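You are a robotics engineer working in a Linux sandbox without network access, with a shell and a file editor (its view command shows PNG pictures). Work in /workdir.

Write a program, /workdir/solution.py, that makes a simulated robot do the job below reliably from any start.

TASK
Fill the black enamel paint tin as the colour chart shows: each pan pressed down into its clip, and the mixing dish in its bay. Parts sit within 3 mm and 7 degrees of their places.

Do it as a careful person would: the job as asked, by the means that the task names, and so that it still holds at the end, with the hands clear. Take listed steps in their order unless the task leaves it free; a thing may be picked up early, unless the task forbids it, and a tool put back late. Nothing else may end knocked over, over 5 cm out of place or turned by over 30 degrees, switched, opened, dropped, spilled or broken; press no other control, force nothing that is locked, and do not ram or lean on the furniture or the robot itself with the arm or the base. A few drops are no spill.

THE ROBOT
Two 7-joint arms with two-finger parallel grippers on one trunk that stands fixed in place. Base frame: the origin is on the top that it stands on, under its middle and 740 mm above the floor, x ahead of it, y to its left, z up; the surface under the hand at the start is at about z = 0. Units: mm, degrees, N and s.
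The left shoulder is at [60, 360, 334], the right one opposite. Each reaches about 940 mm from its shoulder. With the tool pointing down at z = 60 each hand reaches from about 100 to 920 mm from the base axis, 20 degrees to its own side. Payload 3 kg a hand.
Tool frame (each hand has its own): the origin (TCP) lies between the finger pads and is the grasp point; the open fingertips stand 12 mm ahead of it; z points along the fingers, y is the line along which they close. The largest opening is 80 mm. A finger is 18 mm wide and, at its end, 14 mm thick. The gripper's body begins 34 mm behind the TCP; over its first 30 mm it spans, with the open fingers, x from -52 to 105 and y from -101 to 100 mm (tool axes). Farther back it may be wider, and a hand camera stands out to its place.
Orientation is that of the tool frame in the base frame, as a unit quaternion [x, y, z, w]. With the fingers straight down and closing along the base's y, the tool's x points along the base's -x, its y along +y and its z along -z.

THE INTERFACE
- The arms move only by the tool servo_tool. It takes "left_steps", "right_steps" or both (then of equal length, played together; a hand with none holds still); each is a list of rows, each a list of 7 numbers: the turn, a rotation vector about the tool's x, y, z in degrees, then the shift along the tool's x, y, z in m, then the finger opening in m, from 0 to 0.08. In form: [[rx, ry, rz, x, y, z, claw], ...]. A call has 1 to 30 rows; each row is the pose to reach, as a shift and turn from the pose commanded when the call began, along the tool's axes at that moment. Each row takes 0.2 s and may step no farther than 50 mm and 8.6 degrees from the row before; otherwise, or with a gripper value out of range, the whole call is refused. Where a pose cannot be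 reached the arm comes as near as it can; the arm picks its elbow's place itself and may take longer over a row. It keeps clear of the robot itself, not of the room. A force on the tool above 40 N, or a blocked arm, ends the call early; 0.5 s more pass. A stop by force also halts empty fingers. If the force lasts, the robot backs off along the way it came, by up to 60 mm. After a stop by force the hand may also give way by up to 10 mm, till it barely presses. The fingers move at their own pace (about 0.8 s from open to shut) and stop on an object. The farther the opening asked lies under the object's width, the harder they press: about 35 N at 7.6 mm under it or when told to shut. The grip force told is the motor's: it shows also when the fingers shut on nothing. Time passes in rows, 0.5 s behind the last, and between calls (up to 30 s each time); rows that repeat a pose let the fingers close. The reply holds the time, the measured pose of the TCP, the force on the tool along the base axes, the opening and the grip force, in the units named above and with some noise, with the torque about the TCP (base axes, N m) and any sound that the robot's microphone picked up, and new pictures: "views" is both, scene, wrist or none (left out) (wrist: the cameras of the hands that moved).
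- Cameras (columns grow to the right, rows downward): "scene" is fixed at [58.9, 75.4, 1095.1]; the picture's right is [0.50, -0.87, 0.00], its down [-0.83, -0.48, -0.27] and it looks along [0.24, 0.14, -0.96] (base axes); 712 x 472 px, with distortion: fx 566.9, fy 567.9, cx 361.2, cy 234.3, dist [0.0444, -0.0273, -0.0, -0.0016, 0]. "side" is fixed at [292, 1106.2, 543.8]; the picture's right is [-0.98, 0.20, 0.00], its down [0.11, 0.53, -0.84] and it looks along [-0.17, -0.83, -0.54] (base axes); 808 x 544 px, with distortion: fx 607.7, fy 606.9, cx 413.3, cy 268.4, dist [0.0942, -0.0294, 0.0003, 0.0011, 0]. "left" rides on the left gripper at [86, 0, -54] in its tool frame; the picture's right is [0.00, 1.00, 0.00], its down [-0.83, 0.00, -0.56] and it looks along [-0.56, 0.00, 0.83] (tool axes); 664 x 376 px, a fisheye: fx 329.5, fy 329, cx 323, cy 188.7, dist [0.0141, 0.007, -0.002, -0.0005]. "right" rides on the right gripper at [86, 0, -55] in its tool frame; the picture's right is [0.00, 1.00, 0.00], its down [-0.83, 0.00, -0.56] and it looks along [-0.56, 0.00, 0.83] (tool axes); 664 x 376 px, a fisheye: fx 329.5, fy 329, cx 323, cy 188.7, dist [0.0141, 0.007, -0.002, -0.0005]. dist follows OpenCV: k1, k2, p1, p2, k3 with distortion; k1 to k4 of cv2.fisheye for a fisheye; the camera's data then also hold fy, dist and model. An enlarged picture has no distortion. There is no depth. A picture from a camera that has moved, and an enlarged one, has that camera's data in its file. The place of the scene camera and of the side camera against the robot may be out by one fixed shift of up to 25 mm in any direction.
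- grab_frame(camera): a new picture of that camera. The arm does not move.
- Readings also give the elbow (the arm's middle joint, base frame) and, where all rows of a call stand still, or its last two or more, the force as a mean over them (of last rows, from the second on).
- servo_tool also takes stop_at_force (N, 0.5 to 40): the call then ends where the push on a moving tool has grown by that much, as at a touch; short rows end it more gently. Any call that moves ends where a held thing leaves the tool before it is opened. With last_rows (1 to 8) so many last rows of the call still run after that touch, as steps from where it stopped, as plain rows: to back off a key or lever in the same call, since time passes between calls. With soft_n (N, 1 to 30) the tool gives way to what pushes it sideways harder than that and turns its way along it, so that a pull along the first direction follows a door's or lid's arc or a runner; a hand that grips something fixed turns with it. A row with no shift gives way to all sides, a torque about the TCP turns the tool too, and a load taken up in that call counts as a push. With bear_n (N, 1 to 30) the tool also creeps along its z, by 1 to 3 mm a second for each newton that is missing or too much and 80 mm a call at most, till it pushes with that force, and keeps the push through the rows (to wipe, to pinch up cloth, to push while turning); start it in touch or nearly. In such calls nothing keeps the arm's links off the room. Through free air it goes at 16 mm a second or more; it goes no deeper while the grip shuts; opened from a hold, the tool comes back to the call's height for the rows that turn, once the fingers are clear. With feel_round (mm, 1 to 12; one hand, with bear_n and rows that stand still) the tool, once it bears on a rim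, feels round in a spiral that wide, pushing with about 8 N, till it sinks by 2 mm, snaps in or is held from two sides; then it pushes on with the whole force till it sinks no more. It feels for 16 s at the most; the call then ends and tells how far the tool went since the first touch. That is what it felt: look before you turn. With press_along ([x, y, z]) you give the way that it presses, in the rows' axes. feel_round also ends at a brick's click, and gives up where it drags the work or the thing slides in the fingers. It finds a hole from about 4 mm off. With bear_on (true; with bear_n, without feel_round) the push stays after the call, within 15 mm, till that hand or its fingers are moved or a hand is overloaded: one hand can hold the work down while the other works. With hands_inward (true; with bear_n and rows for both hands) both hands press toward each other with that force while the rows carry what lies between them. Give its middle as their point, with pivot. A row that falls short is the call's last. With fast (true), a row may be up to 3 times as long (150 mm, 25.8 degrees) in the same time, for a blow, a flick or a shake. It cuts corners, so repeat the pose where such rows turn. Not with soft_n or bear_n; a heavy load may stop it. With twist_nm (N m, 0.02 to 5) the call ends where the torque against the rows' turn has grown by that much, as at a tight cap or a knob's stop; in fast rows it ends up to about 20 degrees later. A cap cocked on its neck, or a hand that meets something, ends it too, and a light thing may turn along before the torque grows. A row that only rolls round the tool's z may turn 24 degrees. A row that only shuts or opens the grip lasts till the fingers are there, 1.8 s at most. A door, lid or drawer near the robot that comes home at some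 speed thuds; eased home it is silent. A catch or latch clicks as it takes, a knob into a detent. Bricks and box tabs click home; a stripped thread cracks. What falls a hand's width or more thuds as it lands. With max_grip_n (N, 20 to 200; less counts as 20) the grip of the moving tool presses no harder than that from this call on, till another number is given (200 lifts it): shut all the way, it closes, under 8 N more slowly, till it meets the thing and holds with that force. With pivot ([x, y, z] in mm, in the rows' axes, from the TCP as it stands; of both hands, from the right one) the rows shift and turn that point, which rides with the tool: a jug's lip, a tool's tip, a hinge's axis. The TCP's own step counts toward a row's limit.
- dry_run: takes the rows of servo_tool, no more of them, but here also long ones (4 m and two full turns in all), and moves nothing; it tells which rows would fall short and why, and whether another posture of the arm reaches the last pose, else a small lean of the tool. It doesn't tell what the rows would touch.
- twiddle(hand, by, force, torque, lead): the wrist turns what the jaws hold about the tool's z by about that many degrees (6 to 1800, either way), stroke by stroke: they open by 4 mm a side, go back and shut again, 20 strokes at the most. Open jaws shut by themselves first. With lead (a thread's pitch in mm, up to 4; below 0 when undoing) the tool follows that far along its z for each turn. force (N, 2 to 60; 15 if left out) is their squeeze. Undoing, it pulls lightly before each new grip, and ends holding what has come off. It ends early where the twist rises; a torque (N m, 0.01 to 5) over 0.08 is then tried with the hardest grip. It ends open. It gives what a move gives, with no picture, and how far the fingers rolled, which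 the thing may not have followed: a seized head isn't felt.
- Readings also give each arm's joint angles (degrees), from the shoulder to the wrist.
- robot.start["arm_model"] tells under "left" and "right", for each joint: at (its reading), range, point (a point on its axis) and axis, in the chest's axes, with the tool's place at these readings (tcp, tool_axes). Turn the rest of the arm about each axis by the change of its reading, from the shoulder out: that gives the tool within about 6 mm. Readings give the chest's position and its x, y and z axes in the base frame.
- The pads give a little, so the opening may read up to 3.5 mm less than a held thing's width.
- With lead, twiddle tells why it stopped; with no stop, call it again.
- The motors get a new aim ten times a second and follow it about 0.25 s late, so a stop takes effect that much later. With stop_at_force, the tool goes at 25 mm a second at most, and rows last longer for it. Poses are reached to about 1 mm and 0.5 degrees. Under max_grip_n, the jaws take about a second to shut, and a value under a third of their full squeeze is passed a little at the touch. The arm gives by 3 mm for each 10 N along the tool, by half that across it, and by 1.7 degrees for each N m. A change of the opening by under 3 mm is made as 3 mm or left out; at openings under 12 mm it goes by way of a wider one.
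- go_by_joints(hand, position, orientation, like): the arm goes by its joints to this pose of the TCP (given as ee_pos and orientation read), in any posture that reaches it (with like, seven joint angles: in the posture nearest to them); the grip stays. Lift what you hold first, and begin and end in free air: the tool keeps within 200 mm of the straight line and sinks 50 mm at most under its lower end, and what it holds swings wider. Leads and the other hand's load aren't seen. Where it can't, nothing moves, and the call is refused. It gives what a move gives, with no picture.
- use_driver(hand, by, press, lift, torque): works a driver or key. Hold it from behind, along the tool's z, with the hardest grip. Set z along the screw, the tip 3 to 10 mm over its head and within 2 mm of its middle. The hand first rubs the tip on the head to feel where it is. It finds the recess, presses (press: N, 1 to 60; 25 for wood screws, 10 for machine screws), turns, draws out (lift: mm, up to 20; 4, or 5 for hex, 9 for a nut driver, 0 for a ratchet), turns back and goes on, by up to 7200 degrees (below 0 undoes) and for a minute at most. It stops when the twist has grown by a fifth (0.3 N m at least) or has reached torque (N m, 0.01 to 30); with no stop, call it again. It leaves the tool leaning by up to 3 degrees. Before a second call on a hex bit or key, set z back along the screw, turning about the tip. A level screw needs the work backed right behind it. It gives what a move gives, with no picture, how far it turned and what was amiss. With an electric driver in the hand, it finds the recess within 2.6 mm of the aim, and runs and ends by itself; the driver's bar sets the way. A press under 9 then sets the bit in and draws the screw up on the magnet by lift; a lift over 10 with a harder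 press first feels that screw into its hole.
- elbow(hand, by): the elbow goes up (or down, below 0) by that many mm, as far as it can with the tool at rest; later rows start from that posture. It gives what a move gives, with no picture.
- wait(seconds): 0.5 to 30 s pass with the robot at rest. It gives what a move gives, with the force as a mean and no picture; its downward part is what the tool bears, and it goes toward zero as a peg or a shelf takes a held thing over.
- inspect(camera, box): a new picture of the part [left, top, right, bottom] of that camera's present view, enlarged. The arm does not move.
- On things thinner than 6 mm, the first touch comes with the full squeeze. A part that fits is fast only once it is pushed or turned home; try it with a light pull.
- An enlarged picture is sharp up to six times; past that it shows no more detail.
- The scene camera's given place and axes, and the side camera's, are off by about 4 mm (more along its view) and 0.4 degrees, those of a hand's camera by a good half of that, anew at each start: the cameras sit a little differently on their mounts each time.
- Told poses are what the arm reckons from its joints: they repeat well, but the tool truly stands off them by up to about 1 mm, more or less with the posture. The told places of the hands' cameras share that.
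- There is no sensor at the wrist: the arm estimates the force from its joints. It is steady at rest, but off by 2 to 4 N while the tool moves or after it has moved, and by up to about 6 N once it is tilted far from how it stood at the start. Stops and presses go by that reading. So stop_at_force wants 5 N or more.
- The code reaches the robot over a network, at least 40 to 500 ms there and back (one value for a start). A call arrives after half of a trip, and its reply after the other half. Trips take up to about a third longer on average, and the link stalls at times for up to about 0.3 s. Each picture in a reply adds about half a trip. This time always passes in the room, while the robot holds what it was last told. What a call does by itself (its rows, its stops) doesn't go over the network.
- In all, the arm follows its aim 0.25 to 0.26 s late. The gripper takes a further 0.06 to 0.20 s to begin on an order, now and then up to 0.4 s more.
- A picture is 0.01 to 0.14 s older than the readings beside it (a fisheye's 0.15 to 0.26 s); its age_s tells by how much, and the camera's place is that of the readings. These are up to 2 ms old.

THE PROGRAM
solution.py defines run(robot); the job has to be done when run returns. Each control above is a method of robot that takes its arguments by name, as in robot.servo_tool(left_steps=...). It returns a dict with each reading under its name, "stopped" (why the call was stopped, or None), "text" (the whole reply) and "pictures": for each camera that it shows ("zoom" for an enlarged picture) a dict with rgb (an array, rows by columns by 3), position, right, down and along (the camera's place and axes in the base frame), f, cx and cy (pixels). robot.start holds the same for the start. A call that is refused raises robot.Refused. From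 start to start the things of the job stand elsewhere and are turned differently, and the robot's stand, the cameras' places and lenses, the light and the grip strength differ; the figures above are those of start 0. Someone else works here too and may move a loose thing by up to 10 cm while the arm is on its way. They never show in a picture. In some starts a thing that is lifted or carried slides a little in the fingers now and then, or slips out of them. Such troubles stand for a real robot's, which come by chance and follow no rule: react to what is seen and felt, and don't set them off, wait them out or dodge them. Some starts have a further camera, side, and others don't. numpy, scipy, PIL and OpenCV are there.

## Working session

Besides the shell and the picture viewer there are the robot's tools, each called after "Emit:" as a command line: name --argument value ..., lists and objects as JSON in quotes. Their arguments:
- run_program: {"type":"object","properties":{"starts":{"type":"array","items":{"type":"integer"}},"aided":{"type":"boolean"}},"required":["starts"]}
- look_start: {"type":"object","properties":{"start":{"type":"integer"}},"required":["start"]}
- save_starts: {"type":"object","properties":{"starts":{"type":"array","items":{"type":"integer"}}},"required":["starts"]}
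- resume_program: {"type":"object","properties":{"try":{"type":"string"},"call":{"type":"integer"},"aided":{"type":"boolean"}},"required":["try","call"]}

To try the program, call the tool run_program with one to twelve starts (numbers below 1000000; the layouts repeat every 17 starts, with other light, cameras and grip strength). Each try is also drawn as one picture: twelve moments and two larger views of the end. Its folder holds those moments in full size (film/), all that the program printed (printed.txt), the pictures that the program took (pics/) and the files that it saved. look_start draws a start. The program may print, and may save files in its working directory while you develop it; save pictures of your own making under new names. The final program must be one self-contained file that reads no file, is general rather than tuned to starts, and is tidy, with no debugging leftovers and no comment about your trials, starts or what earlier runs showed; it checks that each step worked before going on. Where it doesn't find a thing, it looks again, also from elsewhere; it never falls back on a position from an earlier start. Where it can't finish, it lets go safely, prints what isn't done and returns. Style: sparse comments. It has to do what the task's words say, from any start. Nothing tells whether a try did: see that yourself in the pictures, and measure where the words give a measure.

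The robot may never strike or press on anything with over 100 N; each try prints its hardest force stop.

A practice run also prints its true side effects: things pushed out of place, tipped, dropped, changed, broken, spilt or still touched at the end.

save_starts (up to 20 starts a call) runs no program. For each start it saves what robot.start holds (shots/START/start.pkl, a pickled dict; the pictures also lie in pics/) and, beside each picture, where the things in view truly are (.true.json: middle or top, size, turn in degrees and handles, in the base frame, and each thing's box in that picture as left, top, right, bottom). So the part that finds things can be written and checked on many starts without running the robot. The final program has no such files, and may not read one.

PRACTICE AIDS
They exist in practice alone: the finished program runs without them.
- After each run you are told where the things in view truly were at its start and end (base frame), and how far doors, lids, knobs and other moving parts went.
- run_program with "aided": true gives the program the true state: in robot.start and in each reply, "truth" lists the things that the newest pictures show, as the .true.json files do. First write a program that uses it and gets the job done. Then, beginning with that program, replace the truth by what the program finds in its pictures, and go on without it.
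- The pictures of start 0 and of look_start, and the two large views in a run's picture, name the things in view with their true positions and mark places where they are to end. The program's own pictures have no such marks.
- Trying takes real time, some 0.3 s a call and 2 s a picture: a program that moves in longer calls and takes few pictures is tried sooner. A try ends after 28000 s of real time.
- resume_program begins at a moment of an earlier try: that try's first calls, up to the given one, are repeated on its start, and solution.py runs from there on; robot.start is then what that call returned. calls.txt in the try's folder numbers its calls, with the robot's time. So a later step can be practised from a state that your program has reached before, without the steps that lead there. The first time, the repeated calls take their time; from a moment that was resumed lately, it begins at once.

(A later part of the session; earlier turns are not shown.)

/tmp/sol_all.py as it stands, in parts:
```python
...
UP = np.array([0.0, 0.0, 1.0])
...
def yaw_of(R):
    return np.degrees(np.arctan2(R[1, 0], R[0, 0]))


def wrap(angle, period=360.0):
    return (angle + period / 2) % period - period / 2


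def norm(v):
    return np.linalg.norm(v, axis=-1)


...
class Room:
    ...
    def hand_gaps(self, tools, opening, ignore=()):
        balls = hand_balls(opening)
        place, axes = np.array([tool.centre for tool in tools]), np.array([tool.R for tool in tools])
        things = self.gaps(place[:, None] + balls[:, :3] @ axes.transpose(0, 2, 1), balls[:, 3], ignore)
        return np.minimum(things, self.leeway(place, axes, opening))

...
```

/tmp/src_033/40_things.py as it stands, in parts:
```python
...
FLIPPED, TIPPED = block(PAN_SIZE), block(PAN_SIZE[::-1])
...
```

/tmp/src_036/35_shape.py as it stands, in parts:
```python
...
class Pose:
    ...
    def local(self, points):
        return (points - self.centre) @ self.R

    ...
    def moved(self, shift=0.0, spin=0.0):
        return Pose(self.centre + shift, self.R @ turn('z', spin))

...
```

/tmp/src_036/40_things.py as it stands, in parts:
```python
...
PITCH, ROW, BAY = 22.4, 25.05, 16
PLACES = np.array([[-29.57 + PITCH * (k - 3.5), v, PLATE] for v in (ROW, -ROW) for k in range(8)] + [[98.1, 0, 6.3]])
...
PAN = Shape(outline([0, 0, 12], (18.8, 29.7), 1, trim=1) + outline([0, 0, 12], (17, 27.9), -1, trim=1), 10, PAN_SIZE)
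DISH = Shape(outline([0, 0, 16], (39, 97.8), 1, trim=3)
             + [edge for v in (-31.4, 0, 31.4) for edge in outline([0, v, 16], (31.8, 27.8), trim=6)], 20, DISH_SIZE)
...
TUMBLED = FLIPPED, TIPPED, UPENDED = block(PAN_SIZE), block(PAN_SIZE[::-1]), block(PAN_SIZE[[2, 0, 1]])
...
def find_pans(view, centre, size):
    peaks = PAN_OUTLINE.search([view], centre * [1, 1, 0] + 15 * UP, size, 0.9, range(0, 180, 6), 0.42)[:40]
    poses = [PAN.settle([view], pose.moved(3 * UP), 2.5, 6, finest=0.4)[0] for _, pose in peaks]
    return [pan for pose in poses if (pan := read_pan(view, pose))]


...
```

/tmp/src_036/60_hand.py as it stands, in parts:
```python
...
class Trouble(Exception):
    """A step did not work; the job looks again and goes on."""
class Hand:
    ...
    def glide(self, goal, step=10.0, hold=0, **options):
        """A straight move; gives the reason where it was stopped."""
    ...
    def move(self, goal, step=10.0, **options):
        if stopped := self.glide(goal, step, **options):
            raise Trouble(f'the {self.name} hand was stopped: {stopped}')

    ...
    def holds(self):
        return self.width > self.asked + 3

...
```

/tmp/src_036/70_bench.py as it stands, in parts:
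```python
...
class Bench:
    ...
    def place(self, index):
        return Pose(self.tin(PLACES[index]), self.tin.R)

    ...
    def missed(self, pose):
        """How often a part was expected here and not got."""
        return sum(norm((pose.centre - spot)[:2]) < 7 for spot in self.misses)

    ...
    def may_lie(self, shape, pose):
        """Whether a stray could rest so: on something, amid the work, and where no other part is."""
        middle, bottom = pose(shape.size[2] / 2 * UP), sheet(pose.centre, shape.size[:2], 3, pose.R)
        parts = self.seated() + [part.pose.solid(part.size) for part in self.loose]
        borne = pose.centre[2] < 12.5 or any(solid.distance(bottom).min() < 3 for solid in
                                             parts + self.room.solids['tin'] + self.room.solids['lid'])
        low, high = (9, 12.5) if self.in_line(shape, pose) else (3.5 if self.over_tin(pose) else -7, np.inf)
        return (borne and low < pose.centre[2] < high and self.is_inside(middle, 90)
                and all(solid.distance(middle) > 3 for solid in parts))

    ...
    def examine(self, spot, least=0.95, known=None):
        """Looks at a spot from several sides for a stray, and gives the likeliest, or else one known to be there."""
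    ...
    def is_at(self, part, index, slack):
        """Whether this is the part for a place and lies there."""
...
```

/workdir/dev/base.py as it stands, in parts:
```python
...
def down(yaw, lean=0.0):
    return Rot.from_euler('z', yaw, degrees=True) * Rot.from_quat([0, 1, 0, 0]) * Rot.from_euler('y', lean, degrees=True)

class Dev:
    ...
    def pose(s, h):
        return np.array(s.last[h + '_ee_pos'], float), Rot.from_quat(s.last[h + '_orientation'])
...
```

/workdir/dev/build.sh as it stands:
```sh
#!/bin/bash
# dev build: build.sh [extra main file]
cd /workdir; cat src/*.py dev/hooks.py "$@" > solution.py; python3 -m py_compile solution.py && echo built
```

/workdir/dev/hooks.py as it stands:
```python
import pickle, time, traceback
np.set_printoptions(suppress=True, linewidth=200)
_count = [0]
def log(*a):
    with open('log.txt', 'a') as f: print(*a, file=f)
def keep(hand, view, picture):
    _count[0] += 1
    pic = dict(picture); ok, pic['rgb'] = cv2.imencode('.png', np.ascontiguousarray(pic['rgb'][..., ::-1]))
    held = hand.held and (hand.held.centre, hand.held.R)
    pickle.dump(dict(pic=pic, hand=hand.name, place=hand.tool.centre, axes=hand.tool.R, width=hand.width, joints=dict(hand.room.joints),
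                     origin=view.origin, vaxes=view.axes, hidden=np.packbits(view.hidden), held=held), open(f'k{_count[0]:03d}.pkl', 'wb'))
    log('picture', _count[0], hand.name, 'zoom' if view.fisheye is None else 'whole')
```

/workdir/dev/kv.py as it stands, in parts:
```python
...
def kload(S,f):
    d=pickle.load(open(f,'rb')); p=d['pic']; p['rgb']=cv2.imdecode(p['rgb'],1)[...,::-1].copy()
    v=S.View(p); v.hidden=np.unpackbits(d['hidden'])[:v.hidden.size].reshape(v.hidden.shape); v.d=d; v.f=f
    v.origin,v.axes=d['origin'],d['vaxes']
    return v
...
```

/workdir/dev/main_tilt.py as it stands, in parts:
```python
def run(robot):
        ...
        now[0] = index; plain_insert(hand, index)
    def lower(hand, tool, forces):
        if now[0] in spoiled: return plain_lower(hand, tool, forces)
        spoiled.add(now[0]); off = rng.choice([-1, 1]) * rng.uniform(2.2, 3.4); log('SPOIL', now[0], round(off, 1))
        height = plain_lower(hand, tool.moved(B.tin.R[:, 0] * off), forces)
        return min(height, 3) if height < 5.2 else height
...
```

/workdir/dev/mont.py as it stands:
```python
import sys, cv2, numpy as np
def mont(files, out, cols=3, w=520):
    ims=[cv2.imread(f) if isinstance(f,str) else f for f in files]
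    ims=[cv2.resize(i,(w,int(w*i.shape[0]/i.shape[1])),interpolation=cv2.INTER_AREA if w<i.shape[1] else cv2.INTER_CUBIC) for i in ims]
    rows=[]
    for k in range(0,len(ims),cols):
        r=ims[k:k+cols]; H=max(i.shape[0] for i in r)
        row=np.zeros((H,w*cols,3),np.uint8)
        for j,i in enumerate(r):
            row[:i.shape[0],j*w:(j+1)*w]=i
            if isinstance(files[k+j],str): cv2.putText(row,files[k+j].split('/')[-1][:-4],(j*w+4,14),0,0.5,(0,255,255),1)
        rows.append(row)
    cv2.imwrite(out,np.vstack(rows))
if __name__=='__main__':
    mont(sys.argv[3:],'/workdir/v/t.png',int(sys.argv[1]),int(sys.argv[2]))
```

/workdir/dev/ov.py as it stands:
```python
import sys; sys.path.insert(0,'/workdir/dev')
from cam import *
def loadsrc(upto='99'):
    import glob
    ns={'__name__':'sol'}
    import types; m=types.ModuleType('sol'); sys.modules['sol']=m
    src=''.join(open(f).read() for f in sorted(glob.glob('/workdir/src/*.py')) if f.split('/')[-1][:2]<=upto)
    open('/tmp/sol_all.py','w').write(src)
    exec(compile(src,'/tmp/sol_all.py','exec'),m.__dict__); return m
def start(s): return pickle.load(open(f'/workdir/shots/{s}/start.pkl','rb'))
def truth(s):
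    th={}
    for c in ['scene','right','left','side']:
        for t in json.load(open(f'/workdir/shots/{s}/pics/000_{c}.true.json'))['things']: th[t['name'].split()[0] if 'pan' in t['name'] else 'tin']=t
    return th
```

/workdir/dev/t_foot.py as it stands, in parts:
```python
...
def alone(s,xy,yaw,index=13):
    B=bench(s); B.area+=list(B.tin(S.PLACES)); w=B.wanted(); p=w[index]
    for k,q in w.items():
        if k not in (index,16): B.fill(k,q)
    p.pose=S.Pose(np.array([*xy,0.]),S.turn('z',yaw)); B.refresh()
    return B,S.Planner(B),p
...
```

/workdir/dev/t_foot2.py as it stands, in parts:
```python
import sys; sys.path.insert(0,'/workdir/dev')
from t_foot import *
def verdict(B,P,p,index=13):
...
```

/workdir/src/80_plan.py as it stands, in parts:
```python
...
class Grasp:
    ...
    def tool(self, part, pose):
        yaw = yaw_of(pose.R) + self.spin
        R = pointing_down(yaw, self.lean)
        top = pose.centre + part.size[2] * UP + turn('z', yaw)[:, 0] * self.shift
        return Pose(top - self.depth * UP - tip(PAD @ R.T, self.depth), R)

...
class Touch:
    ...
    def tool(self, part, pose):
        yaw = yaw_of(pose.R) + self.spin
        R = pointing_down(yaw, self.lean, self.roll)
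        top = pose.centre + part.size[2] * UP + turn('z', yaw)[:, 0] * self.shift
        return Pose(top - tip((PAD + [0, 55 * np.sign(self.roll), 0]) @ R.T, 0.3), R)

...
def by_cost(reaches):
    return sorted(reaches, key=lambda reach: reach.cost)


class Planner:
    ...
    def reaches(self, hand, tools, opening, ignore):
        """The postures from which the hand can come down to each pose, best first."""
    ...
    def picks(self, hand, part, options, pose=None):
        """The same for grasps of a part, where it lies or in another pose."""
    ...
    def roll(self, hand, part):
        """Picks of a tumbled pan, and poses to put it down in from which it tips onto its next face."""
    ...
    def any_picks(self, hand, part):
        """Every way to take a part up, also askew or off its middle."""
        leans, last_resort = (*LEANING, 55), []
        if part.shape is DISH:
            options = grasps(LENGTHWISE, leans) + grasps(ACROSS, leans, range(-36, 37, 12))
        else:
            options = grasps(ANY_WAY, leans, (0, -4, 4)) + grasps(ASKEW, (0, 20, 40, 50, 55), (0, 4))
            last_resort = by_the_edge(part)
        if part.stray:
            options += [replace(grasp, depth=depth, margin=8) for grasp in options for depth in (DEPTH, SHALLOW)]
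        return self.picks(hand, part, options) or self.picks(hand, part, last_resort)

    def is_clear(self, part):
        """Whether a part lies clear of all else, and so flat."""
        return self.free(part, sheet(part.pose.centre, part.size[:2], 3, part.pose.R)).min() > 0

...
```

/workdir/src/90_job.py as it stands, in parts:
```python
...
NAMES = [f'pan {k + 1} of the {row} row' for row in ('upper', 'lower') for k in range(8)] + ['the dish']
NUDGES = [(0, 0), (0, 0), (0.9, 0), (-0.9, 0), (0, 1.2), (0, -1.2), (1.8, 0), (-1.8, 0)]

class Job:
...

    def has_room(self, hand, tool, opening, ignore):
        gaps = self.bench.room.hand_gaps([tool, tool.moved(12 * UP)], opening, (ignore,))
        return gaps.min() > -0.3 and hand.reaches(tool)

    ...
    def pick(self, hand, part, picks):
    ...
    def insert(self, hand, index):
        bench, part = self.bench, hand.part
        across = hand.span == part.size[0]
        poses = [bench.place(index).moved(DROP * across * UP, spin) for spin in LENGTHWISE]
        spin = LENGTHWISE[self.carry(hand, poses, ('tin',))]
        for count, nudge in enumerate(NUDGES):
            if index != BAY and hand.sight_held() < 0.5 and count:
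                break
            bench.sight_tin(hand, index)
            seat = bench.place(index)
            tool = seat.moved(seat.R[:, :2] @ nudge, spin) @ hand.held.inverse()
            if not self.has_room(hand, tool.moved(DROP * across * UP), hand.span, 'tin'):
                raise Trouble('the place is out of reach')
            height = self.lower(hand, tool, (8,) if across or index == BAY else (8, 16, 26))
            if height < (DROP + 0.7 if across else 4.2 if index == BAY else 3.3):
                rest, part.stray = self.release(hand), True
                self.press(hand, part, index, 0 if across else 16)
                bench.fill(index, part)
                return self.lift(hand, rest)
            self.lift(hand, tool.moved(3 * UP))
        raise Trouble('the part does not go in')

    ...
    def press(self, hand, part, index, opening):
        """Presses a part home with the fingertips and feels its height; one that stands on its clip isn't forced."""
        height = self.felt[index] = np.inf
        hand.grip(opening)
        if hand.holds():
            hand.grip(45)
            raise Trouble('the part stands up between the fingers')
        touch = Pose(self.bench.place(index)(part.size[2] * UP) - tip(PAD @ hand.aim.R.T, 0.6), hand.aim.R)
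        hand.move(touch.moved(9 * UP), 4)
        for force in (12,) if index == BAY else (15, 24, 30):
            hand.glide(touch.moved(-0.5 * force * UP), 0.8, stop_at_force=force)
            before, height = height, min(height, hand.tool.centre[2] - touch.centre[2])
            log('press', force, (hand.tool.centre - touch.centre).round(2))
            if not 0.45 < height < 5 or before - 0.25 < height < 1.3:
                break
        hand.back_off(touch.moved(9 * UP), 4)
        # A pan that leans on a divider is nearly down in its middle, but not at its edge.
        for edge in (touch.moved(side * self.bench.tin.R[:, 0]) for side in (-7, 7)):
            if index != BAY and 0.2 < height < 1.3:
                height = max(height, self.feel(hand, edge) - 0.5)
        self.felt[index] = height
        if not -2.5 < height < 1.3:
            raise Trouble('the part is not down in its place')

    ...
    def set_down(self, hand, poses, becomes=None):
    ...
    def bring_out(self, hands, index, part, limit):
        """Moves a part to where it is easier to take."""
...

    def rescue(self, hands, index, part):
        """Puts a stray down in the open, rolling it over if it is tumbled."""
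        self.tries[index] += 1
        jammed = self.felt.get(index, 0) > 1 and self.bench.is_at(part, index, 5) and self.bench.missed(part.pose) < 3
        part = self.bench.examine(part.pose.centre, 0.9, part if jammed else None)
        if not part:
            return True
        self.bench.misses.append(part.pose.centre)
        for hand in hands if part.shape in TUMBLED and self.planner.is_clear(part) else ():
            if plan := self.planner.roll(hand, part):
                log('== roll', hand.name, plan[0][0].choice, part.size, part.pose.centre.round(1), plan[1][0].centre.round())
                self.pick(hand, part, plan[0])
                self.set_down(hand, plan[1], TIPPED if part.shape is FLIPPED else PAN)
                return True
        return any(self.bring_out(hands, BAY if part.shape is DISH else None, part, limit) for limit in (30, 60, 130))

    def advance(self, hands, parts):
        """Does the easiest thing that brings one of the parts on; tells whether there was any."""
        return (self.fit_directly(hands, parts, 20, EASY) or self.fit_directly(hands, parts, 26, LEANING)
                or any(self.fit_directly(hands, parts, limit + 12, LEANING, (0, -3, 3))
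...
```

```bash
cd /workdir && cp -r src /tmp/src_037 && python3 - <<'EOF'
import sys; sys.path.insert(0,'/workdir/dev'); from ed import *
J='90_job.py'
sub(J,"NUDGES = [(0, 0), (0, 0), (0.9, 0), (-0.9, 0), (0, 1.2), (0, -1.2), (1.8, 0), (-1.8, 0)]",
"NUDGES = [(0, 0), (0, 0), (1, 0), (-1, 0), (0, 1.2), (0, -1.2), (2, 0), (-2, 0), (0, 0)]")
fn(J,'has_room','''
    def has_room(self, hand, tool, opening, *ignore):
        gaps = self.bench.room.hand_gaps([tool, tool.moved(12 * UP)], opening, ignore)
        return gaps.min() > -0.3 and hand.reaches(tool)
''')
sub(J,'''            height = self.lower(hand, tool, (8,) if across or index == BAY else (8, 16, 26))
''','''            # A pan that stops higher than its clip would stop it stands on a divider, so it is first tried elsewhere.
            height = self.lower(hand, tool, 0 if across or index == BAY else 3.55 if count < len(NUDGES) - 1 else 4.6)
''')
fn(J,'lower','''
    def lower(self, hand, tool, push_from):
        """Takes the held part down into its place, pushes on if it is low enough and tells how far above it stays."""
        hand.move(tool.moved(17 * UP), hold=2)
        for force in (8, 16, 26):
            hand.glide(tool.moved(-0.45 * force * UP), 1.2 if force < 10 else 0.8, stop_at_force=force)
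            height = hand.tool.centre[2] - tool.centre[2]
            log('seat', force, (hand.tool.centre - tool.centre).round(2))
            if not hand.holds():
                raise Trouble('the part was lost')
            if height > 8.5:
                raise Trouble('something lies in the place')
            if not 0.8 < height < push_from:
                break
        return height
''')
sub(J,'''            if index != BAY and 0.2 < height < 1.3:
''','''            if index != BAY and -2.5 < height < 1.3 and self.has_room(hand, edge, opening, 'tin', part):
''')
fn(J,'rescue','''
    def rescue(self, hands, index, part):
        """Puts a stray down in the open, rolling it over if it is tumbled."""
        bench = self.bench
        self.tries[index] += 1
        jammed = 1 < self.felt.get(index, 0) and bench.is_at(part, index, 7) and bench.missed(part.pose) < 4
        if jammed and self.felt[index] < 8 and bench.missed(part.pose) < 2:
            part.pose = bench.place(index).moved(2 * UP)
        elif not (part := bench.examine(part.pose.centre, 0.9, part if jammed else None)):
            return True
        bench.misses.append(part.pose.centre)
        for hand in hands if part.shape in TUMBLED and self.planner.is_clear(part) else ():
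            if plan := self.planner.roll(hand, part):
                log('== roll', hand.name, plan[0][0].choice, part.size, part.pose.centre.round(1), plan[1][0].centre.round())
                self.pick(hand, part, plan[0])
                self.set_down(hand, plan[1], TIPPED if part.shape is FLIPPED else PAN)
                return True
        return any(self.bring_out(hands, BAY if part.shape is DISH else None, part, limit) for limit in (30, 60, 130))
''')
B='70_bench.py'
fn(B,'in_line','''
    def in_line(self, pose):
        """Whether a pan would lie square in a row of clips."""
        top = self.tin.local(pose(12 * UP))
        return ((np.abs(top - PLACES[:BAY])[:, :2] < (12, 7)).all(1).any()
                and abs(wrap(yaw_of(pose.R) - yaw_of(self.tin.R), 180)) < 9)

    def may_be_clip(self, shape, pose):
        """An empty clip looks much like a pan that lies paint down."""
        return shape is FLIPPED and self.in_line(pose)
''')
sub(B,"self.in_line(shape, pose)","self.may_be_clip(shape, pose)")
P='80_plan.py'
sub(P,'''        """Every way to take a part up, also askew or off its middle."""''','''        """Every way to take a part up, also askew or off its middle; out of a clip, by its ends if possible."""''')
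sub(P,'''        return self.picks(hand, part, options) or self.picks(hand, part, last_resort)
''','''        picks = self.picks(hand, part, options) or self.picks(hand, part, last_resort)
        stuck = part.shape is not DISH and self.bench.in_line(part.pose)
        return by_cost(replace(pick, cost=pick.cost + 30 * bool(stuck and pick.choice.spin % 180)) for pick in picks)
''')
EOF
grep -n "in_line\|may_be_clip" src/*.py dev/*.py | cut -c1-150; cat dev/t_foot2.py | head -40
```

```text
src/70_bench.py:230:        low, high = (9, 12.5) if self.may_be_clip(shape, pose) else (3.5 if self.over_tin(pose) else -7, np.inf)
src/70_bench.py:234:    def in_line(self, pose):
src/70_bench.py:240:    def may_be_clip(self, shape, pose):
src/70_bench.py:242:        return shape is FLIPPED and self.in_line(pose)
src/70_bench.py:264:            score -= 0.1 * (self.missed(pose) + self.may_be_clip(shape, pose))
src/80_plan.py:238:        stuck = part.shape is not DISH and self.bench.in_line(part.pose)
dev/t_ex.py:17:    return sorted([(sc-0.1*b.in_line(sh,p),sh.size[0],p.centre) for sc,sh,p in f],key=lambda c:-c[0])
dev/t_fp.py:10:        out.append(sorted([(round(float(sc-0.1*b.in_line(sh,p)),2),int(sh.size[2]),p.centre.round().tolist()) for sc,sh,p in f],key=lam
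import sys; sys.path.insert(0,'/workdir/dev')
from t_foot import *
def verdict(B,P,p,index=13):
    hands=list(B.hands.values()); t=time.time()
    found=[(picks,h) for h in hands if (picks:=P.any_picks(h,p))]
    out=''
    for picks,h in sorted(found,key=lambda x:x[0][0].cost)[:1]:
        g=picks[0].choice
        out+=f'pick {h.name[0]} s{g.spin} l{g.lean} sh{g.shift} c{picks[0].cost:.0f} staged={P.staged(h,p,index,g,60) is not None} '
    if min([pk[0].cost for pk,_ in found],default=999)>25:
        plan=P.slide(hands,p,135)
        if plan: c=plan[1][0].choice; out+=f'slide {plan[0].name[0]} s{c.spin} l{c.lean} r{c.roll} sh{c.shift} c{plan[1][0].cost:.0f} n{len(plan[2])}'
        else: out+='noslide'
    return out+f' {time.time()-t:.0f}s'
if __name__=='__main__':
    for s,xy,yaw in eval(sys.argv[1]):
        B,P,p=alone(s,xy,yaw)
        print(s,np.round(xy),yaw,'clear' if P.is_clear(p) else 'TOUCH',verdict(B,P,p),flush=True)
```

```bash
cd /workdir && sed -i 's/def lower(hand, tool, forces):/def lower(hand, tool, forces):/; s/height = plain_lower(hand, tool.moved(B.tin.R\[:, 0\] \* off), forces)/height = plain_lower(hand, tool.moved(B.tin.R[:, 0] * off), 4.6)/' dev/main_tilt.py && dev/build.sh dev/main_tilt.py && cat dev/t_foot.py | head -30 && timeout 550 python3 dev/t_foot2.py "[(5,(117,271),y) for y in (0,45,90,135)]"
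```

```text
built
import sys; sys.path.insert(0,'/workdir/dev')
from t_plan import *
def alone(s,xy,yaw,index=13):
    B=bench(s); B.area+=list(B.tin(S.PLACES)); w=B.wanted(); p=w[index]
    for k,q in w.items():
        if k not in (index,16): B.fill(k,q)
    p.pose=S.Pose(np.array([*xy,0.]),S.turn('z',yaw)); B.refresh()
    return B,S.Planner(B),p
if __name__=='__main__':
    B,P,p=alone(5,(165,362),171)
    t=time.time()
    print([[(round(r.cost),r.choice) for r in P.any_picks(h,p)[:1]] for h in B.hands.values()], P.slide(list(B.hands.values()),p,135), time.time()-t)
    def top(opts,n=12):
        g=np.array([min(B.room.hand_gaps([t:=o.tool(p,p.pose),t.moved(12*S.UP),S.hover(t)],o.opening(p),(p,))) for o in opts])
        good=[opts[k] for k in np.argsort(-g) if g[k]>0]
        print(len(opts),len(good),'best gap',g.max().round(1),opts[g.argmax()])
        for h in B.hands.values():
            seen=[]
            for r in P.picks(h,p,good) if good else ():
                if r.choice not in seen and len(seen)<n: seen.append(r.choice); print('  ',h.name,round(r.cost),r.choice,g[opts.index(r.choice)].round(1))
    top([S.Grasp(a+b,l,sh,d) for a in (0,180) for b in (0,-15,15) for l in (45,47.5,50,52.5,55,-25,-30) for sh in (-8,-6,0,4,6,8) for d in (5.2,3)],5)
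    top([S.Touch(a,l,r,sh) for a in range(0,360,10) for l in (30,40,-25,-30) for r in (0,-6,6,-12,12,-18,18) for sh in (-7,0,3.5,7)],5)
5 [117 271] 0 clear pick l s300 l55 sh11.0 c46 staged=True noslide 1s
5 [117 271] 45 TOUCH pick r s270 l55 sh13.0 c35 staged=True noslide 1s
5 [117 271] 90 TOUCH pick r s210 l55 sh7.5 c54 staged=True noslide 1s
5 [117 271] 135 clear pick r s165 l55 sh7.5 c51 staged=True noslide 1s
```

```bash
cd /workdir && ls runs/037_start5 | grep -v '^k' ; ls runs/037_start5/film; cat dev/crop.py; grep -n "^picture 7\|^picture 6[89]" runs/037_start5/log.txt | tr '\n' ' '
```

```text
calls.txt
film
film.png
log.txt
pics
printed.txt
solution.py
00_0s.png
01_24s.png
02_45s.png
03_93s.png
04_114s.png
05_145s.png
06_175s.png
07_218s.png
08_259s.png
09_323s.png
10_377s.png
11_454s.png
# crop.py RUN "x,y,z" half_mm "ks" : crops round a world point
import sys; sys.path.insert(0,'/workdir/dev')
from kv import *
S=loadsrc('30'); run=sys.argv[1]; p=np.array(eval(sys.argv[2]),float); h=float(sys.argv[3]); ims=[]
for k in eval(sys.argv[4]):
    v=kload(S,f'/workdir/runs/{run}/k{k:03d}.pkl')
    c=v.pixels(p[None])[0]; r=np.linalg.norm(v.pixels((p+v.axes[:,0]*h)[None])[0]-c)
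    M=np.array([[200/r,0,200-c[0]*200/r],[0,200/r,200-c[1]*200/r]])
    im=cv2.warpAffine(v.rgb,M,(400,400),flags=cv2.INTER_CUBIC)[...,::-1].copy(); cv2.putText(im,str(k),(4,24),0,.8,(0,255,255),2); ims.append(im)
mont(ims,'/workdir/v/t.png',min(3,len(ims)),400)
17:picture 7 right whole 310:picture 68 left zoom 316:picture 69 left zoom 323:picture 70 left zoom 325:picture 71 left zoom 349:picture 72 right zoom 353:picture 73 right whole 354:picture 74 right zoom 359:picture 75 right whole 360:picture 76 right zoom 
```

```bash
cd /workdir && python3 dev/crop.py 037_start5 "117,271,10" 110 "[73,74]"
```

```text
(no output)
```

View /workdir/v/t.png

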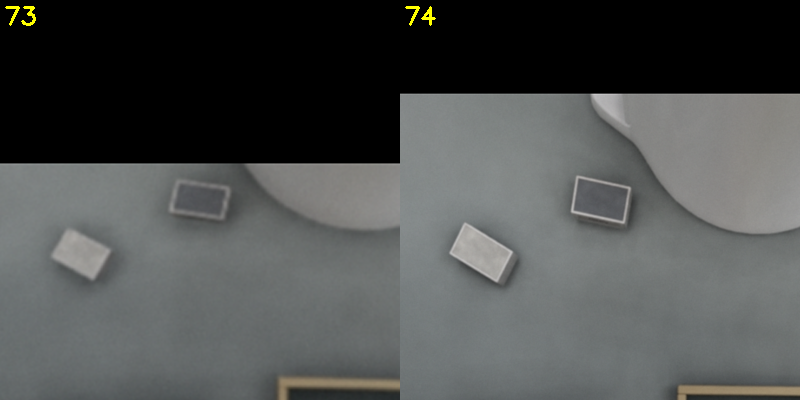

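```bash
cd /workdir && cat > /tmp/t5.py <<'EOF'
import sys; sys.path.insert(0,'/workdir/dev')
from t_foot2 import *
from kv import kload
v=kload(S,'/workdir/runs/037_start5/k074.pkl')
for sp in ([190,310,0],[117,271,0]):
    f=S.find_pans(v,np.array(sp,float),300); print([(p.pose.centre.round(1),round(S.yaw_of(p.pose.R)),None if p.colour is None else p.colour.round(2)) for p in f])
g=min(f,key=lambda p:np.linalg.norm(p.pose.centre[:2]-[117,271]))
for dx,dy,dyaw in [(0,0,0),(1,0,0),(0,1,0),(0,-1,0),(0,0,4),(0,0,-4)]:
    B,P,p=alone(5,g.pose.centre[:2]+[dx,dy],S.yaw_of(g.pose.R)+dyaw); print(dx,dy,dyaw,verdict(B,P,p))
EOF
timeout 550 python3 /tmp/t5.py
```

```text
[(array([272.7, 261.4,   0. ]), 95, array([0.55, 0.8 , 0.22])), (array([277.1, 214.7,   0. ]), 95, array([0.8 , 0.65, 0.36])), (array([279.1, 191.9,   0. ]), 95, array([0.53, 0.3 , 0.21])), (array([274.9, 238.7,   0. ]), 95, array([0.22, 0.38, 0.25])), (array([281.2, 169. ,   0. ]), 95, array([0.39, 0.18, 0.25])), (array([117.3, 271.5,   0. ]), 169, array([0.53, 0.55, 0.57])), (array([145. , 204.4,   0. ]), 149, array([0.91, 0.91, 0.89]))]
[(array([117.3, 271.4,   0. ]), 169, array([0.53, 0.55, 0.57])), (array([145. , 204.4,   0. ]), 149, array([0.91, 0.91, 0.89]))]
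0 0 0 pick l s120 l55 sh13.0 c47 staged=True noslide 1s
1 0 0 pick l s120 l55 sh13.0 c46 staged=True noslide 1s
0 1 0 pick l s120 l55 sh13.0 c49 staged=True noslide 1s
0 -1 0 pick l s120 l55 sh13.0 c46 staged=True noslide 1s
0 0 4 pick l s120 l55 sh13.0 c46 staged=True noslide 1s
0 0 -4 pick l s120 l55 sh13.0 c51 staged=True noslide 1s
```

```bash
cd /workdir && dev/build.sh dev/main_tilt.py
```

```text
built
```

Emit:
run_program --starts '[1,4,7,8,10,13,15,6]'

```text
start 1: the program ran to its end; ended at 903 s after 562 calls; force stops 0; side effects: none; picture: runs/038_start1/film.png
truly, at the start (base frame, mm): black enamel paint tin middle [310.0, 163.0, 11.0], turned -87.0 degrees; lemon watercolour pan middle [239.0, 487.0, 12.0], turned 144.0 degrees; orange watercolour pan middle [325.0, 447.0, 6.0], turned -82.0 degrees; scarlet watercolour pan middle [324.0, -33.0, 12.0], turned 146.0 degrees; rose watercolour pan middle [387.0, 419.0, 6.0], turned 94.0 degrees; violet watercolour pan middle [338.0, -261.0, 6.0], turned -116.0 degrees; cobalt watercolour pan middle [260.0, -268.0, 6.0], turned 32.0 degrees; sky watercolour pan middle [538.0, -36.0, 6.0], turned -130.0 degrees; teal watercolour pan middle [359.0, 569.0, 6.0], turned -137.0 degrees; lime watercolour pan middle [177.0, 396.0, 12.0], turned -26.0 degrees; forest watercolour pan middle [232.0, -128.0, 12.0], turned 17.0 degrees; ochre watercolour pan middle [236.0, 435.0, 12.0], turned -61.0 degrees; sienna watercolour pan middle [335.0, 403.0, 6.0], turned 79.0 degrees; maroon watercolour pan middle [122.0, 54.0, 6.0], turned -56.0 degrees; grey watercolour pan middle [196.0, 240.0, 6.0], turned -109.0 degrees; black watercolour pan middle [158.0, -205.0, 6.0], turned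 -12.0 degrees
truly, at the end (base frame, mm): black enamel paint tin middle [312.0, 162.0, 11.0], turned -88.0 degrees; lemon watercolour pan middle [333.0, 271.0, 14.0], turned 92.0 degrees; orange watercolour pan middle [334.0, 249.0, 14.0], turned 92.0 degrees; scarlet watercolour pan middle [334.0, 226.0, 14.0], turned -88.0 degrees; rose watercolour pan middle [335.0, 204.0, 14.0], turned -88.0 degrees; violet watercolour pan middle [336.0, 182.0, 14.0], turned -88.0 degrees; cobalt watercolour pan middle [337.0, 159.0, 14.0], turned 92.0 degrees; sky watercolour pan middle [538.0, -36.0, 6.0], turned -130.0 degrees; teal watercolour pan middle [359.0, 569.0, 6.0], turned -137.0 degrees; lime watercolour pan middle [177.0, 396.0, 12.0], turned -26.0 degrees; forest watercolour pan middle [232.0, -128.0, 12.0], turned 17.0 degrees; ochre watercolour pan middle [236.0, 435.0, 12.0], turned -61.0 degrees; sienna watercolour pan middle [335.0, 403.0, 6.0], turned 79.0 degrees; maroon watercolour pan middle [122.0, 54.0, 6.0], turned -56.0 degrees; grey watercolour pan middle [196.0, 240.0, 6.0], turned -109.0 degrees; black watercolour pan middle [158.0, -205.0, 6.0], turned -12.0 degrees
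A step failed (the part is not down in its place); looking again.
A step failed (the part is not down in its place); looking again.
A step failed (the part is not down in its place); looking again.
A step failed (the part is not down in its place); looking again.
A step failed (the part is not down in its place); looking again.
chosen [0, 1, 2, 3, 4, 5] doubt set() missing []

start 4: the program ran to its end; ended at 751 s after 462 calls; force stops 0; side effects: none; picture: runs/038_start4/film.png
truly, at the start (base frame, mm): black enamel paint tin middle [363.0, 17.0, 11.0], turned 7.0 degrees; lemon watercolour pan middle [477.0, 325.0, 6.0], turned 1.0 degrees; orange watercolour pan middle [110.0, 222.0, 6.0], turned -52.0 degrees; scarlet watercolour pan middle [310.0, -278.0, 12.0], turned 83.0 degrees; rose watercolour pan middle [397.0, 467.0, 6.0], turned 24.0 degrees; violet watercolour pan middle [369.0, -392.0, 6.0], turned 174.0 degrees; cobalt watercolour pan middle [243.0, -180.0, 12.0], turned -93.0 degrees; sky watercolour pan middle [469.0, -130.0, 6.0], turned -107.0 degrees; teal watercolour pan middle [317.0, 238.0, 12.0], turned -179.0 degrees; lime watercolour pan middle [264.0, 344.0, 12.0], turned -45.0 degrees; forest watercolour pan middle [178.0, -153.0, 6.0], turned 6.0 degrees; ochre watercolour pan middle [423.0, 312.0, 6.0], turned -150.0 degrees; sienna watercolour pan middle [410.0, 387.0, 6.0], turned -40.0 degrees; maroon watercolour pan middle [319.0, -229.0, 12.0], turned 17.0 degrees; grey watercolour pan middle [250.0, 492.0, 6.0], turned 81.0 degrees; black watercolour pan middle [147.0, 145.0, 6.0], turned -111.0 degrees
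truly, at the end (base frame, mm): black enamel paint tin middle [363.0, 18.0, 11.0], turned 6.0 degrees; lemon watercolour pan middle [477.0, 325.0, 6.0], turned 1.0 degrees; orange watercolour pan middle [110.0, 222.0, 6.0], turned -52.0 degrees; scarlet watercolour pan middle [297.0, 36.0, 14.0], turned -174.0 degrees; rose watercolour pan middle [319.0, 39.0, 14.0], turned -174.0 degrees; violet watercolour pan middle [342.0, 41.0, 14.0], turned -174.0 degrees; cobalt watercolour pan middle [364.0, 44.0, 14.0], turned -174.0 degrees; sky watercolour pan middle [386.0, 46.0, 14.0], turned 6.0 degrees; teal watercolour pan middle [409.0, 49.0, 14.0], turned 6.0 degrees; lime watercolour pan middle [265.0, 344.0, 12.0], turned -45.0 degrees; forest watercolour pan middle [178.0, -153.0, 6.0], turned 6.0 degrees; ochre watercolour pan middle [423.0, 312.0, 6.0], turned -150.0 degrees; sienna watercolour pan middle [410.0, 387.0, 6.0], turned -40.0 degrees; maroon watercolour pan middle [319.0, -229.0, 12.0], turned 17.0 degrees; grey watercolour pan middle [250.0, 492.0, 6.0], turned 81.0 degrees; black watercolour pan middle [147.0, 145.0, 6.0], turned -111.0 degrees
A step failed (the part is not down in its place); looking again.
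A step failed (the part is not down in its place); looking again.
A step failed (the part is not down in its place); looking again.
chosen [2, 3, 4, 5, 6, 7] doubt set() missing []

start 7: the program ran to its end; ended at 552 s after 396 calls; force stops 0; side effects: none; picture: runs/038_start7/film.png
truly, at the start (base frame, mm): black enamel paint tin middle [214.0, -2.0, 11.0], turned 9.0 degrees; lemon watercolour pan middle [368.0, 274.0, 6.0], turned 128.0 degrees; orange watercolour pan middle [240.0, 410.0, 12.0], turned -83.0 degrees; scarlet watercolour pan middle [436.0, -52.0, 6.0], turned 173.0 degrees; rose watercolour pan middle [296.0, 286.0, 12.0], turned -118.0 degrees; violet watercolour pan middle [425.0, 10.0, 6.0], turned -39.0 degrees; cobalt watercolour pan middle [269.0, -127.0, 12.0], turned 122.0 degrees; sky watercolour pan middle [46.0, -152.0, 6.0], turned 24.0 degrees; teal watercolour pan middle [368.0, 375.0, 6.0], turned 72.0 degrees; lime watercolour pan middle [354.0, 199.0, 6.0], turned 86.0 degrees; forest watercolour pan middle [400.0, -334.0, 6.0], turned -7.0 degrees; ochre watercolour pan middle [390.0, 87.0, 6.0], turned 145.0 degrees; sienna watercolour pan middle [383.0, 148.0, 6.0], turned 90.0 degrees; maroon watercolour pan middle [172.0, -119.0, 6.0], turned -91.0 degrees; grey watercolour pan middle [296.0, 382.0, 12.0], turned -159.0 degrees; black watercolour pan middle [381.0, -184.0, 12.0], turned -113.0 degrees
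truly, at the end (base frame, mm): black enamel paint tin middle [215.0, -3.0, 11.0], turned 10.0 degrees; lemon watercolour pan middle [368.0, 274.0, 6.0], turned 128.0 degrees; orange watercolour pan middle [240.0, 410.0, 12.0], turned -83.0 degrees; scarlet watercolour pan middle [436.0, -52.0, 6.0], turned 173.0 degrees; rose watercolour pan middle [296.0, 286.0, 12.0], turned -118.0 degrees; violet watercolour pan middle [425.0, 10.0, 6.0], turned -39.0 degrees; cobalt watercolour pan middle [269.0, -127.0, 12.0], turned 122.0 degrees; sky watercolour pan middle [46.0, -152.0, 6.0], turned 24.0 degrees; teal watercolour pan middle [368.0, 375.0, 6.0], turned 72.0 degrees; lime watercolour pan middle [113.0, -47.0, 14.0], turned -170.0 degrees; forest watercolour pan middle [135.0, -43.0, 14.0], turned 10.0 degrees; ochre watercolour pan middle [156.0, -39.0, 14.0], turned -170.0 degrees; sienna watercolour pan middle [180.0, -35.0, 14.0], turned -170.0 degrees; maroon watercolour pan middle [201.0, -31.0, 14.0], turned -170.0 degrees; grey watercolour pan middle [224.0, -27.0, 14.0], turned 10.0 degrees; black watercolour pan middle [381.0, -184.0, 12.0], turned -113.0 degrees
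A step failed (the part is not down in its place); looking again.
A step failed (something lies in the place); looking again.
chosen [8, 9, 10, 11, 12, 13] doubt set() missing []

start 8: the program ran to its end; ended at 824 s after 526 calls; force stops 1, the hardest at 40 N; side effects: none; picture: runs/038_start8/film.png
truly, at the start (base frame, mm): black enamel paint tin middle [270.0, 160.0, 11.0], turned -90.0 degrees; lemon watercolour pan middle [307.0, 476.0, 12.0], turned 116.0 degrees; orange watercolour pan middle [406.0, 407.0, 6.0], turned -41.0 degrees; scarlet watercolour pan middle [273.0, -153.0, 12.0], turned 125.0 degrees; rose watercolour pan middle [180.0, 508.0, 6.0], turned -121.0 degrees; violet watercolour pan middle [428.0, -256.0, 6.0], turned -67.0 degrees; cobalt watercolour pan middle [168.0, -232.0, 6.0], turned 180.0 degrees; sky watercolour pan middle [116.0, 0.0, 6.0], turned 132.0 degrees; teal watercolour pan middle [378.0, 461.0, 6.0], turned -166.0 degrees; lime watercolour pan middle [380.0, 552.0, 6.0], turned 11.0 degrees; forest watercolour pan middle [375.0, -108.0, 12.0], turned -167.0 degrees; ochre watercolour pan middle [74.0, 212.0, 6.0], turned -126.0 degrees; sienna watercolour pan middle [254.0, 576.0, 6.0], turned 26.0 degrees; maroon watercolour pan middle [136.0, 88.0, 6.0], turned 179.0 degrees; grey watercolour pan middle [405.0, 332.0, 6.0], turned -144.0 degrees; black watercolour pan middle [306.0, -94.0, 12.0], turned -41.0 degrees
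truly, at the end (base frame, mm): black enamel paint tin middle [269.0, 158.0, 11.0], turned -89.0 degrees; lemon watercolour pan middle [307.0, 476.0, 12.0], turned 116.0 degrees; orange watercolour pan middle [406.0, 407.0, 6.0], turned -41.0 degrees; scarlet watercolour pan middle [273.0, -153.0, 12.0], turned 125.0 degrees; rose watercolour pan middle [180.0, 508.0, 6.0], turned -121.0 degrees; violet watercolour pan middle [428.0, -256.0, 6.0], turned -67.0 degrees; cobalt watercolour pan middle [168.0, -232.0, 6.0], turned 180.0 degrees; sky watercolour pan middle [116.0, 0.0, 6.0], turned 132.0 degrees; teal watercolour pan middle [378.0, 461.0, 6.0], turned -166.0 degrees; lime watercolour pan middle [380.0, 552.0, 6.0], turned 11.0 degrees; forest watercolour pan middle [375.0, -108.0, 12.0], turned -167.0 degrees; ochre watercolour pan middle [244.0, 221.0, 14.0], turned -89.0 degrees; sienna watercolour pan middle [244.0, 198.0, 14.0], turned 91.0 degrees; maroon watercolour pan middle [244.0, 176.0, 14.0], turned -89.0 degrees; grey watercolour pan middle [244.0, 154.0, 14.0], turned 91.0 degrees; black watercolour pan middle [245.0, 132.0, 14.0], turned 91.0 degrees
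A step failed (the part is not down in its place); looking again.
A step failed (there is no room for the fingers); looking again.
A step failed (the part is not down in its place); looking again.
A step failed (the part is not down in its place); looking again.
chosen [10, 11, 12, 13, 14, 15] doubt set() missing []

start 10: the program ran to its end; ended at 662 s after 473 calls; force stops 1, the hardest at 40 N; side effects: none; picture: runs/038_start10/film.png
truly, at the start (base frame, mm): black enamel paint tin middle [296.0, 261.0, 11.0], turned -94.0 degrees; lemon watercolour pan middle [447.0, 469.0, 6.0], turned 104.0 degrees; orange watercolour pan middle [437.0, 591.0, 6.0], turned 45.0 degrees; scarlet watercolour pan middle [497.0, 94.0, 6.0], turned -66.0 degrees; rose watercolour pan middle [186.0, 605.0, 6.0], turned 114.0 degrees; violet watercolour pan middle [305.0, -187.0, 6.0], turned 157.0 degrees; cobalt watercolour pan middle [196.0, -145.0, 6.0], turned -36.0 degrees; sky watercolour pan middle [184.0, 205.0, 6.0], turned -21.0 degrees; teal watercolour pan middle [313.0, 550.0, 12.0], turned -118.0 degrees; lime watercolour pan middle [248.0, 570.0, 12.0], turned 8.0 degrees; forest watercolour pan middle [90.0, -41.0, 6.0], turned 35.0 degrees; ochre watercolour pan middle [294.0, 475.0, 12.0], turned 83.0 degrees; sienna watercolour pan middle [360.0, 571.0, 6.0], turned -1.0 degrees; maroon watercolour pan middle [462.0, -70.0, 6.0], turned 158.0 degrees; grey watercolour pan middle [284.0, 675.0, 6.0], turned 83.0 degrees; black watercolour pan middle [257.0, -127.0, 6.0], turned -159.0 degrees
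truly, at the end (base frame, mm): black enamel paint tin middle [295.0, 261.0, 11.0], turned -94.0 degrees; lemon watercolour pan middle [447.0, 469.0, 6.0], turned 104.0 degrees; orange watercolour pan middle [437.0, 591.0, 6.0], turned 45.0 degrees; scarlet watercolour pan middle [497.0, 94.0, 6.0], turned -66.0 degrees; rose watercolour pan middle [186.0, 605.0, 6.0], turned 114.0 degrees; violet watercolour pan middle [305.0, -187.0, 6.0], turned 157.0 degrees; cobalt watercolour pan middle [196.0, -145.0, 6.0], turned -36.0 degrees; sky watercolour pan middle [184.0, 205.0, 6.0], turned -21.0 degrees; teal watercolour pan middle [313.0, 550.0, 12.0], turned -118.0 degrees; lime watercolour pan middle [248.0, 570.0, 12.0], turned 8.0 degrees; forest watercolour pan middle [90.0, -41.0, 6.0], turned 35.0 degrees; ochre watercolour pan middle [274.0, 327.0, 14.0], turned -94.0 degrees; sienna watercolour pan middle [273.0, 304.0, 14.0], turned -94.0 degrees; maroon watercolour pan middle [272.0, 282.0, 14.0], turned -94.0 degrees; grey watercolour pan middle [270.0, 260.0, 14.0], turned -94.0 degrees; black watercolour pan middle [269.0, 237.0, 14.0], turned -94.0 degrees
A step failed (the part is not down in its place); looking again.
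A step failed (the part is not where it was); looking again.
A step failed (the part is not down in its place); looking again.
A step failed (the part is not down in its place); looking again.
chosen [10, 11, 12, 13, 14, 15] doubt set() missing []

start 13: the program ran to its end; ended at 694 s after 449 calls; force stops 0; side effects: none; picture: runs/038_start13/film.png
truly, at the start (base frame, mm): black enamel paint tin middle [280.0, 147.0, 11.0], turned -90.0 degrees; lemon watercolour pan middle [372.0, 324.0, 6.0], turned -160.0 degrees; orange watercolour pan middle [384.0, 468.0, 6.0], turned 99.0 degrees; scarlet watercolour pan middle [91.0, -122.0, 6.0], turned -175.0 degrees; rose watercolour pan middle [244.0, 410.0, 12.0], turned -31.0 degrees; violet watercolour pan middle [389.0, -266.0, 6.0], turned 125.0 degrees; cobalt watercolour pan middle [303.0, -108.0, 12.0], turned 72.0 degrees; sky watercolour pan middle [179.0, -264.0, 6.0], turned 170.0 degrees; teal watercolour pan middle [260.0, 573.0, 6.0], turned -101.0 degrees; lime watercolour pan middle [435.0, 373.0, 6.0], turned 171.0 degrees; forest watercolour pan middle [256.0, -25.0, 12.0], turned -8.0 degrees; ochre watercolour pan middle [331.0, 549.0, 6.0], turned 9.0 degrees; sienna watercolour pan middle [107.0, 214.0, 6.0], turned 99.0 degrees; maroon watercolour pan middle [247.0, -133.0, 12.0], turned 0.0 degrees; grey watercolour pan middle [255.0, 351.0, 12.0], turned -64.0 degrees; black watercolour pan middle [73.0, -178.0, 6.0], turned -148.0 degrees
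truly, at the end (base frame, mm): black enamel paint tin middle [282.0, 147.0, 11.0], turned -90.0 degrees; lemon watercolour pan middle [372.0, 324.0, 6.0], turned -160.0 degrees; orange watercolour pan middle [435.0, 473.0, 6.0], turned 99.0 degrees; scarlet watercolour pan middle [306.0, 212.0, 14.0], turned 90.0 degrees; rose watercolour pan middle [307.0, 189.0, 14.0], turned 90.0 degrees; violet watercolour pan middle [307.0, 166.0, 14.0], turned 90.0 degrees; cobalt watercolour pan middle [307.0, 143.0, 14.0], turned 90.0 degrees; sky watercolour pan middle [307.0, 121.0, 14.0], turned 90.0 degrees; teal watercolour pan middle [307.0, 99.0, 14.0], turned -90.0 degrees; lime watercolour pan middle [435.0, 373.0, 6.0], turned 171.0 degrees; forest watercolour pan middle [256.0, -25.0, 12.0], turned -7.0 degrees; ochre watercolour pan middle [331.0, 549.0, 6.0], turned 9.0 degrees; sienna watercolour pan middle [107.0, 214.0, 6.0], turned 99.0 degrees; maroon watercolour pan middle [247.0, -133.0, 12.0], turned 0.0 degrees; grey watercolour pan middle [255.0, 351.0, 12.0], turned -64.0 degrees; black watercolour pan middle [73.0, -178.0, 6.0], turned -148.0 degrees
A step failed (the part is not down in its place); looking again.
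A step failed (the part is not down in its place); looking again.
A step failed (the part is not down in its place); looking again.
chosen [2, 3, 4, 5, 6, 7] doubt set() missing []

start 15: the program ran to its end; ended at 835 s after 547 calls; force stops 3, the hardest at 47 N; side effects: none; picture: runs/038_start15/film.png
truly, at the start (base frame, mm): black enamel paint tin middle [359.0, 200.0, 11.0], turned 164.0 degrees; lemon watercolour pan middle [122.0, 250.0, 6.0], turned -140.0 degrees; orange watercolour pan middle [150.0, 202.0, 6.0], turned -109.0 degrees; scarlet watercolour pan middle [261.0, -283.0, 6.0], turned 116.0 degrees; rose watercolour pan middle [287.0, 571.0, 6.0], turned 35.0 degrees; violet watercolour pan middle [383.0, -216.0, 6.0], turned 82.0 degrees; cobalt watercolour pan middle [484.0, -45.0, 6.0], turned 164.0 degrees; sky watercolour pan middle [361.0, -266.0, 6.0], turned 20.0 degrees; teal watercolour pan middle [142.0, 108.0, 6.0], turned -39.0 degrees; lime watercolour pan middle [467.0, 388.0, 6.0], turned 144.0 degrees; forest watercolour pan middle [148.0, -26.0, 6.0], turned -144.0 degrees; ochre watercolour pan middle [145.0, 541.0, 6.0], turned -90.0 degrees; sienna watercolour pan middle [81.0, 576.0, 6.0], turned -152.0 degrees; maroon watercolour pan middle [237.0, 8.0, 6.0], turned -93.0 degrees; grey watercolour pan middle [449.0, 488.0, 6.0], turned -103.0 degrees; black watercolour pan middle [83.0, -153.0, 6.0], turned -145.0 degrees
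truly, at the end (base frame, mm): black enamel paint tin middle [360.0, 201.0, 11.0], turned 164.0 degrees; lemon watercolour pan middle [122.0, 250.0, 6.0], turned -140.0 degrees; orange watercolour pan middle [150.0, 202.0, 6.0], turned -109.0 degrees; scarlet watercolour pan middle [261.0, -283.0, 6.0], turned 116.0 degrees; rose watercolour pan middle [287.0, 571.0, 6.0], turned 35.0 degrees; violet watercolour pan middle [383.0, -216.0, 6.0], turned 82.0 degrees; cobalt watercolour pan middle [484.0, -45.0, 6.0], turned 164.0 degrees; sky watercolour pan middle [361.0, -266.0, 6.0], turned 20.0 degrees; teal watercolour pan middle [142.0, 108.0, 6.0], turned -39.0 degrees; lime watercolour pan middle [467.0, 388.0, 6.0], turned 144.0 degrees; forest watercolour pan middle [148.0, -26.0, 6.0], turned -144.0 degrees; ochre watercolour pan middle [428.0, 207.0, 14.0], turned 164.0 degrees; sienna watercolour pan middle [406.0, 214.0, 14.0], turned 164.0 degrees; maroon watercolour pan middle [384.0, 220.0, 14.0], turned 164.0 degrees; grey watercolour pan middle [363.0, 226.0, 14.0], turned 164.0 degrees; black watercolour pan middle [342.0, 232.0, 14.0], turned 164.0 degrees
A step failed (the part is not down in its place); looking again.
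A step failed (the part is not down in its place); looking again.
A step failed (the part is not down in its place); looking again.
A step failed (the part is not down in its place); looking again.
A step failed (the part is not down in its place); looking again.
chosen [10, 11, 12, 13, 14, 15] doubt set() missing []

start 6: the program ran to its end; ended at 633 s after 443 calls; force stops 1, the hardest at 52 N; side effects: none; picture: runs/038_start6/film.png
truly, at the start (base frame, mm): black enamel paint tin middle [300.0, 202.0, 11.0], turned 165.0 degrees; lemon watercolour pan middle [406.0, 564.0, 6.0], turned 149.0 degrees; orange watercolour pan middle [419.0, 501.0, 6.0], turned 90.0 degrees; scarlet watercolour pan middle [283.0, -100.0, 12.0], turned 1.0 degrees; rose watercolour pan middle [339.0, 548.0, 6.0], turned -84.0 degrees; violet watercolour pan middle [252.0, -155.0, 12.0], turned 35.0 degrees; cobalt watercolour pan middle [362.0, -269.0, 6.0], turned -171.0 degrees; sky watercolour pan middle [158.0, -244.0, 6.0], turned -176.0 degrees; teal watercolour pan middle [249.0, 563.0, 6.0], turned 5.0 degrees; lime watercolour pan middle [121.0, 519.0, 6.0], turned 52.0 degrees; forest watercolour pan middle [181.0, -101.0, 6.0], turned 177.0 degrees; ochre watercolour pan middle [290.0, 500.0, 12.0], turned -165.0 degrees; sienna watercolour pan middle [419.0, 387.0, 6.0], turned -124.0 degrees; maroon watercolour pan middle [95.0, -145.0, 6.0], turned -156.0 degrees; grey watercolour pan middle [477.0, 303.0, 6.0], turned 20.0 degrees; black watercolour pan middle [467.0, 58.0, 6.0], turned 66.0 degrees
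truly, at the end (base frame, mm): black enamel paint tin middle [301.0, 199.0, 11.0], turned 164.0 degrees; lemon watercolour pan middle [398.0, 146.0, 14.0], turned 164.0 degrees; orange watercolour pan middle [377.0, 151.0, 14.0], turned 164.0 degrees; scarlet watercolour pan middle [355.0, 158.0, 14.0], turned -16.0 degrees; rose watercolour pan middle [334.0, 164.0, 14.0], turned -16.0 degrees; violet watercolour pan middle [312.0, 170.0, 14.0], turned -16.0 degrees; cobalt watercolour pan middle [290.0, 176.0, 14.0], turned 164.0 degrees; sky watercolour pan middle [158.0, -244.0, 6.0], turned -176.0 degrees; teal watercolour pan middle [249.0, 563.0, 6.0], turned 5.0 degrees; lime watercolour pan middle [121.0, 519.0, 6.0], turned 52.0 degrees; forest watercolour pan middle [181.0, -101.0, 6.0], turned 177.0 degrees; ochre watercolour pan middle [290.0, 500.0, 12.0], turned -165.0 degrees; sienna watercolour pan middle [419.0, 387.0, 6.0], turned -124.0 degrees; maroon watercolour pan middle [95.0, -145.0, 6.0], turned -156.0 degrees; grey watercolour pan middle [477.0, 303.0, 6.0], turned 20.0 degrees; black watercolour pan middle [467.0, 58.0, 6.0], turned 66.0 degrees
A step failed (the part is not down in its place); looking again.
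A step failed (the part is not down in its place); looking again.
A step failed (the part is not down in its place); looking again.
chosen [0, 1, 2, 3, 4, 5] doubt set() missing []
```

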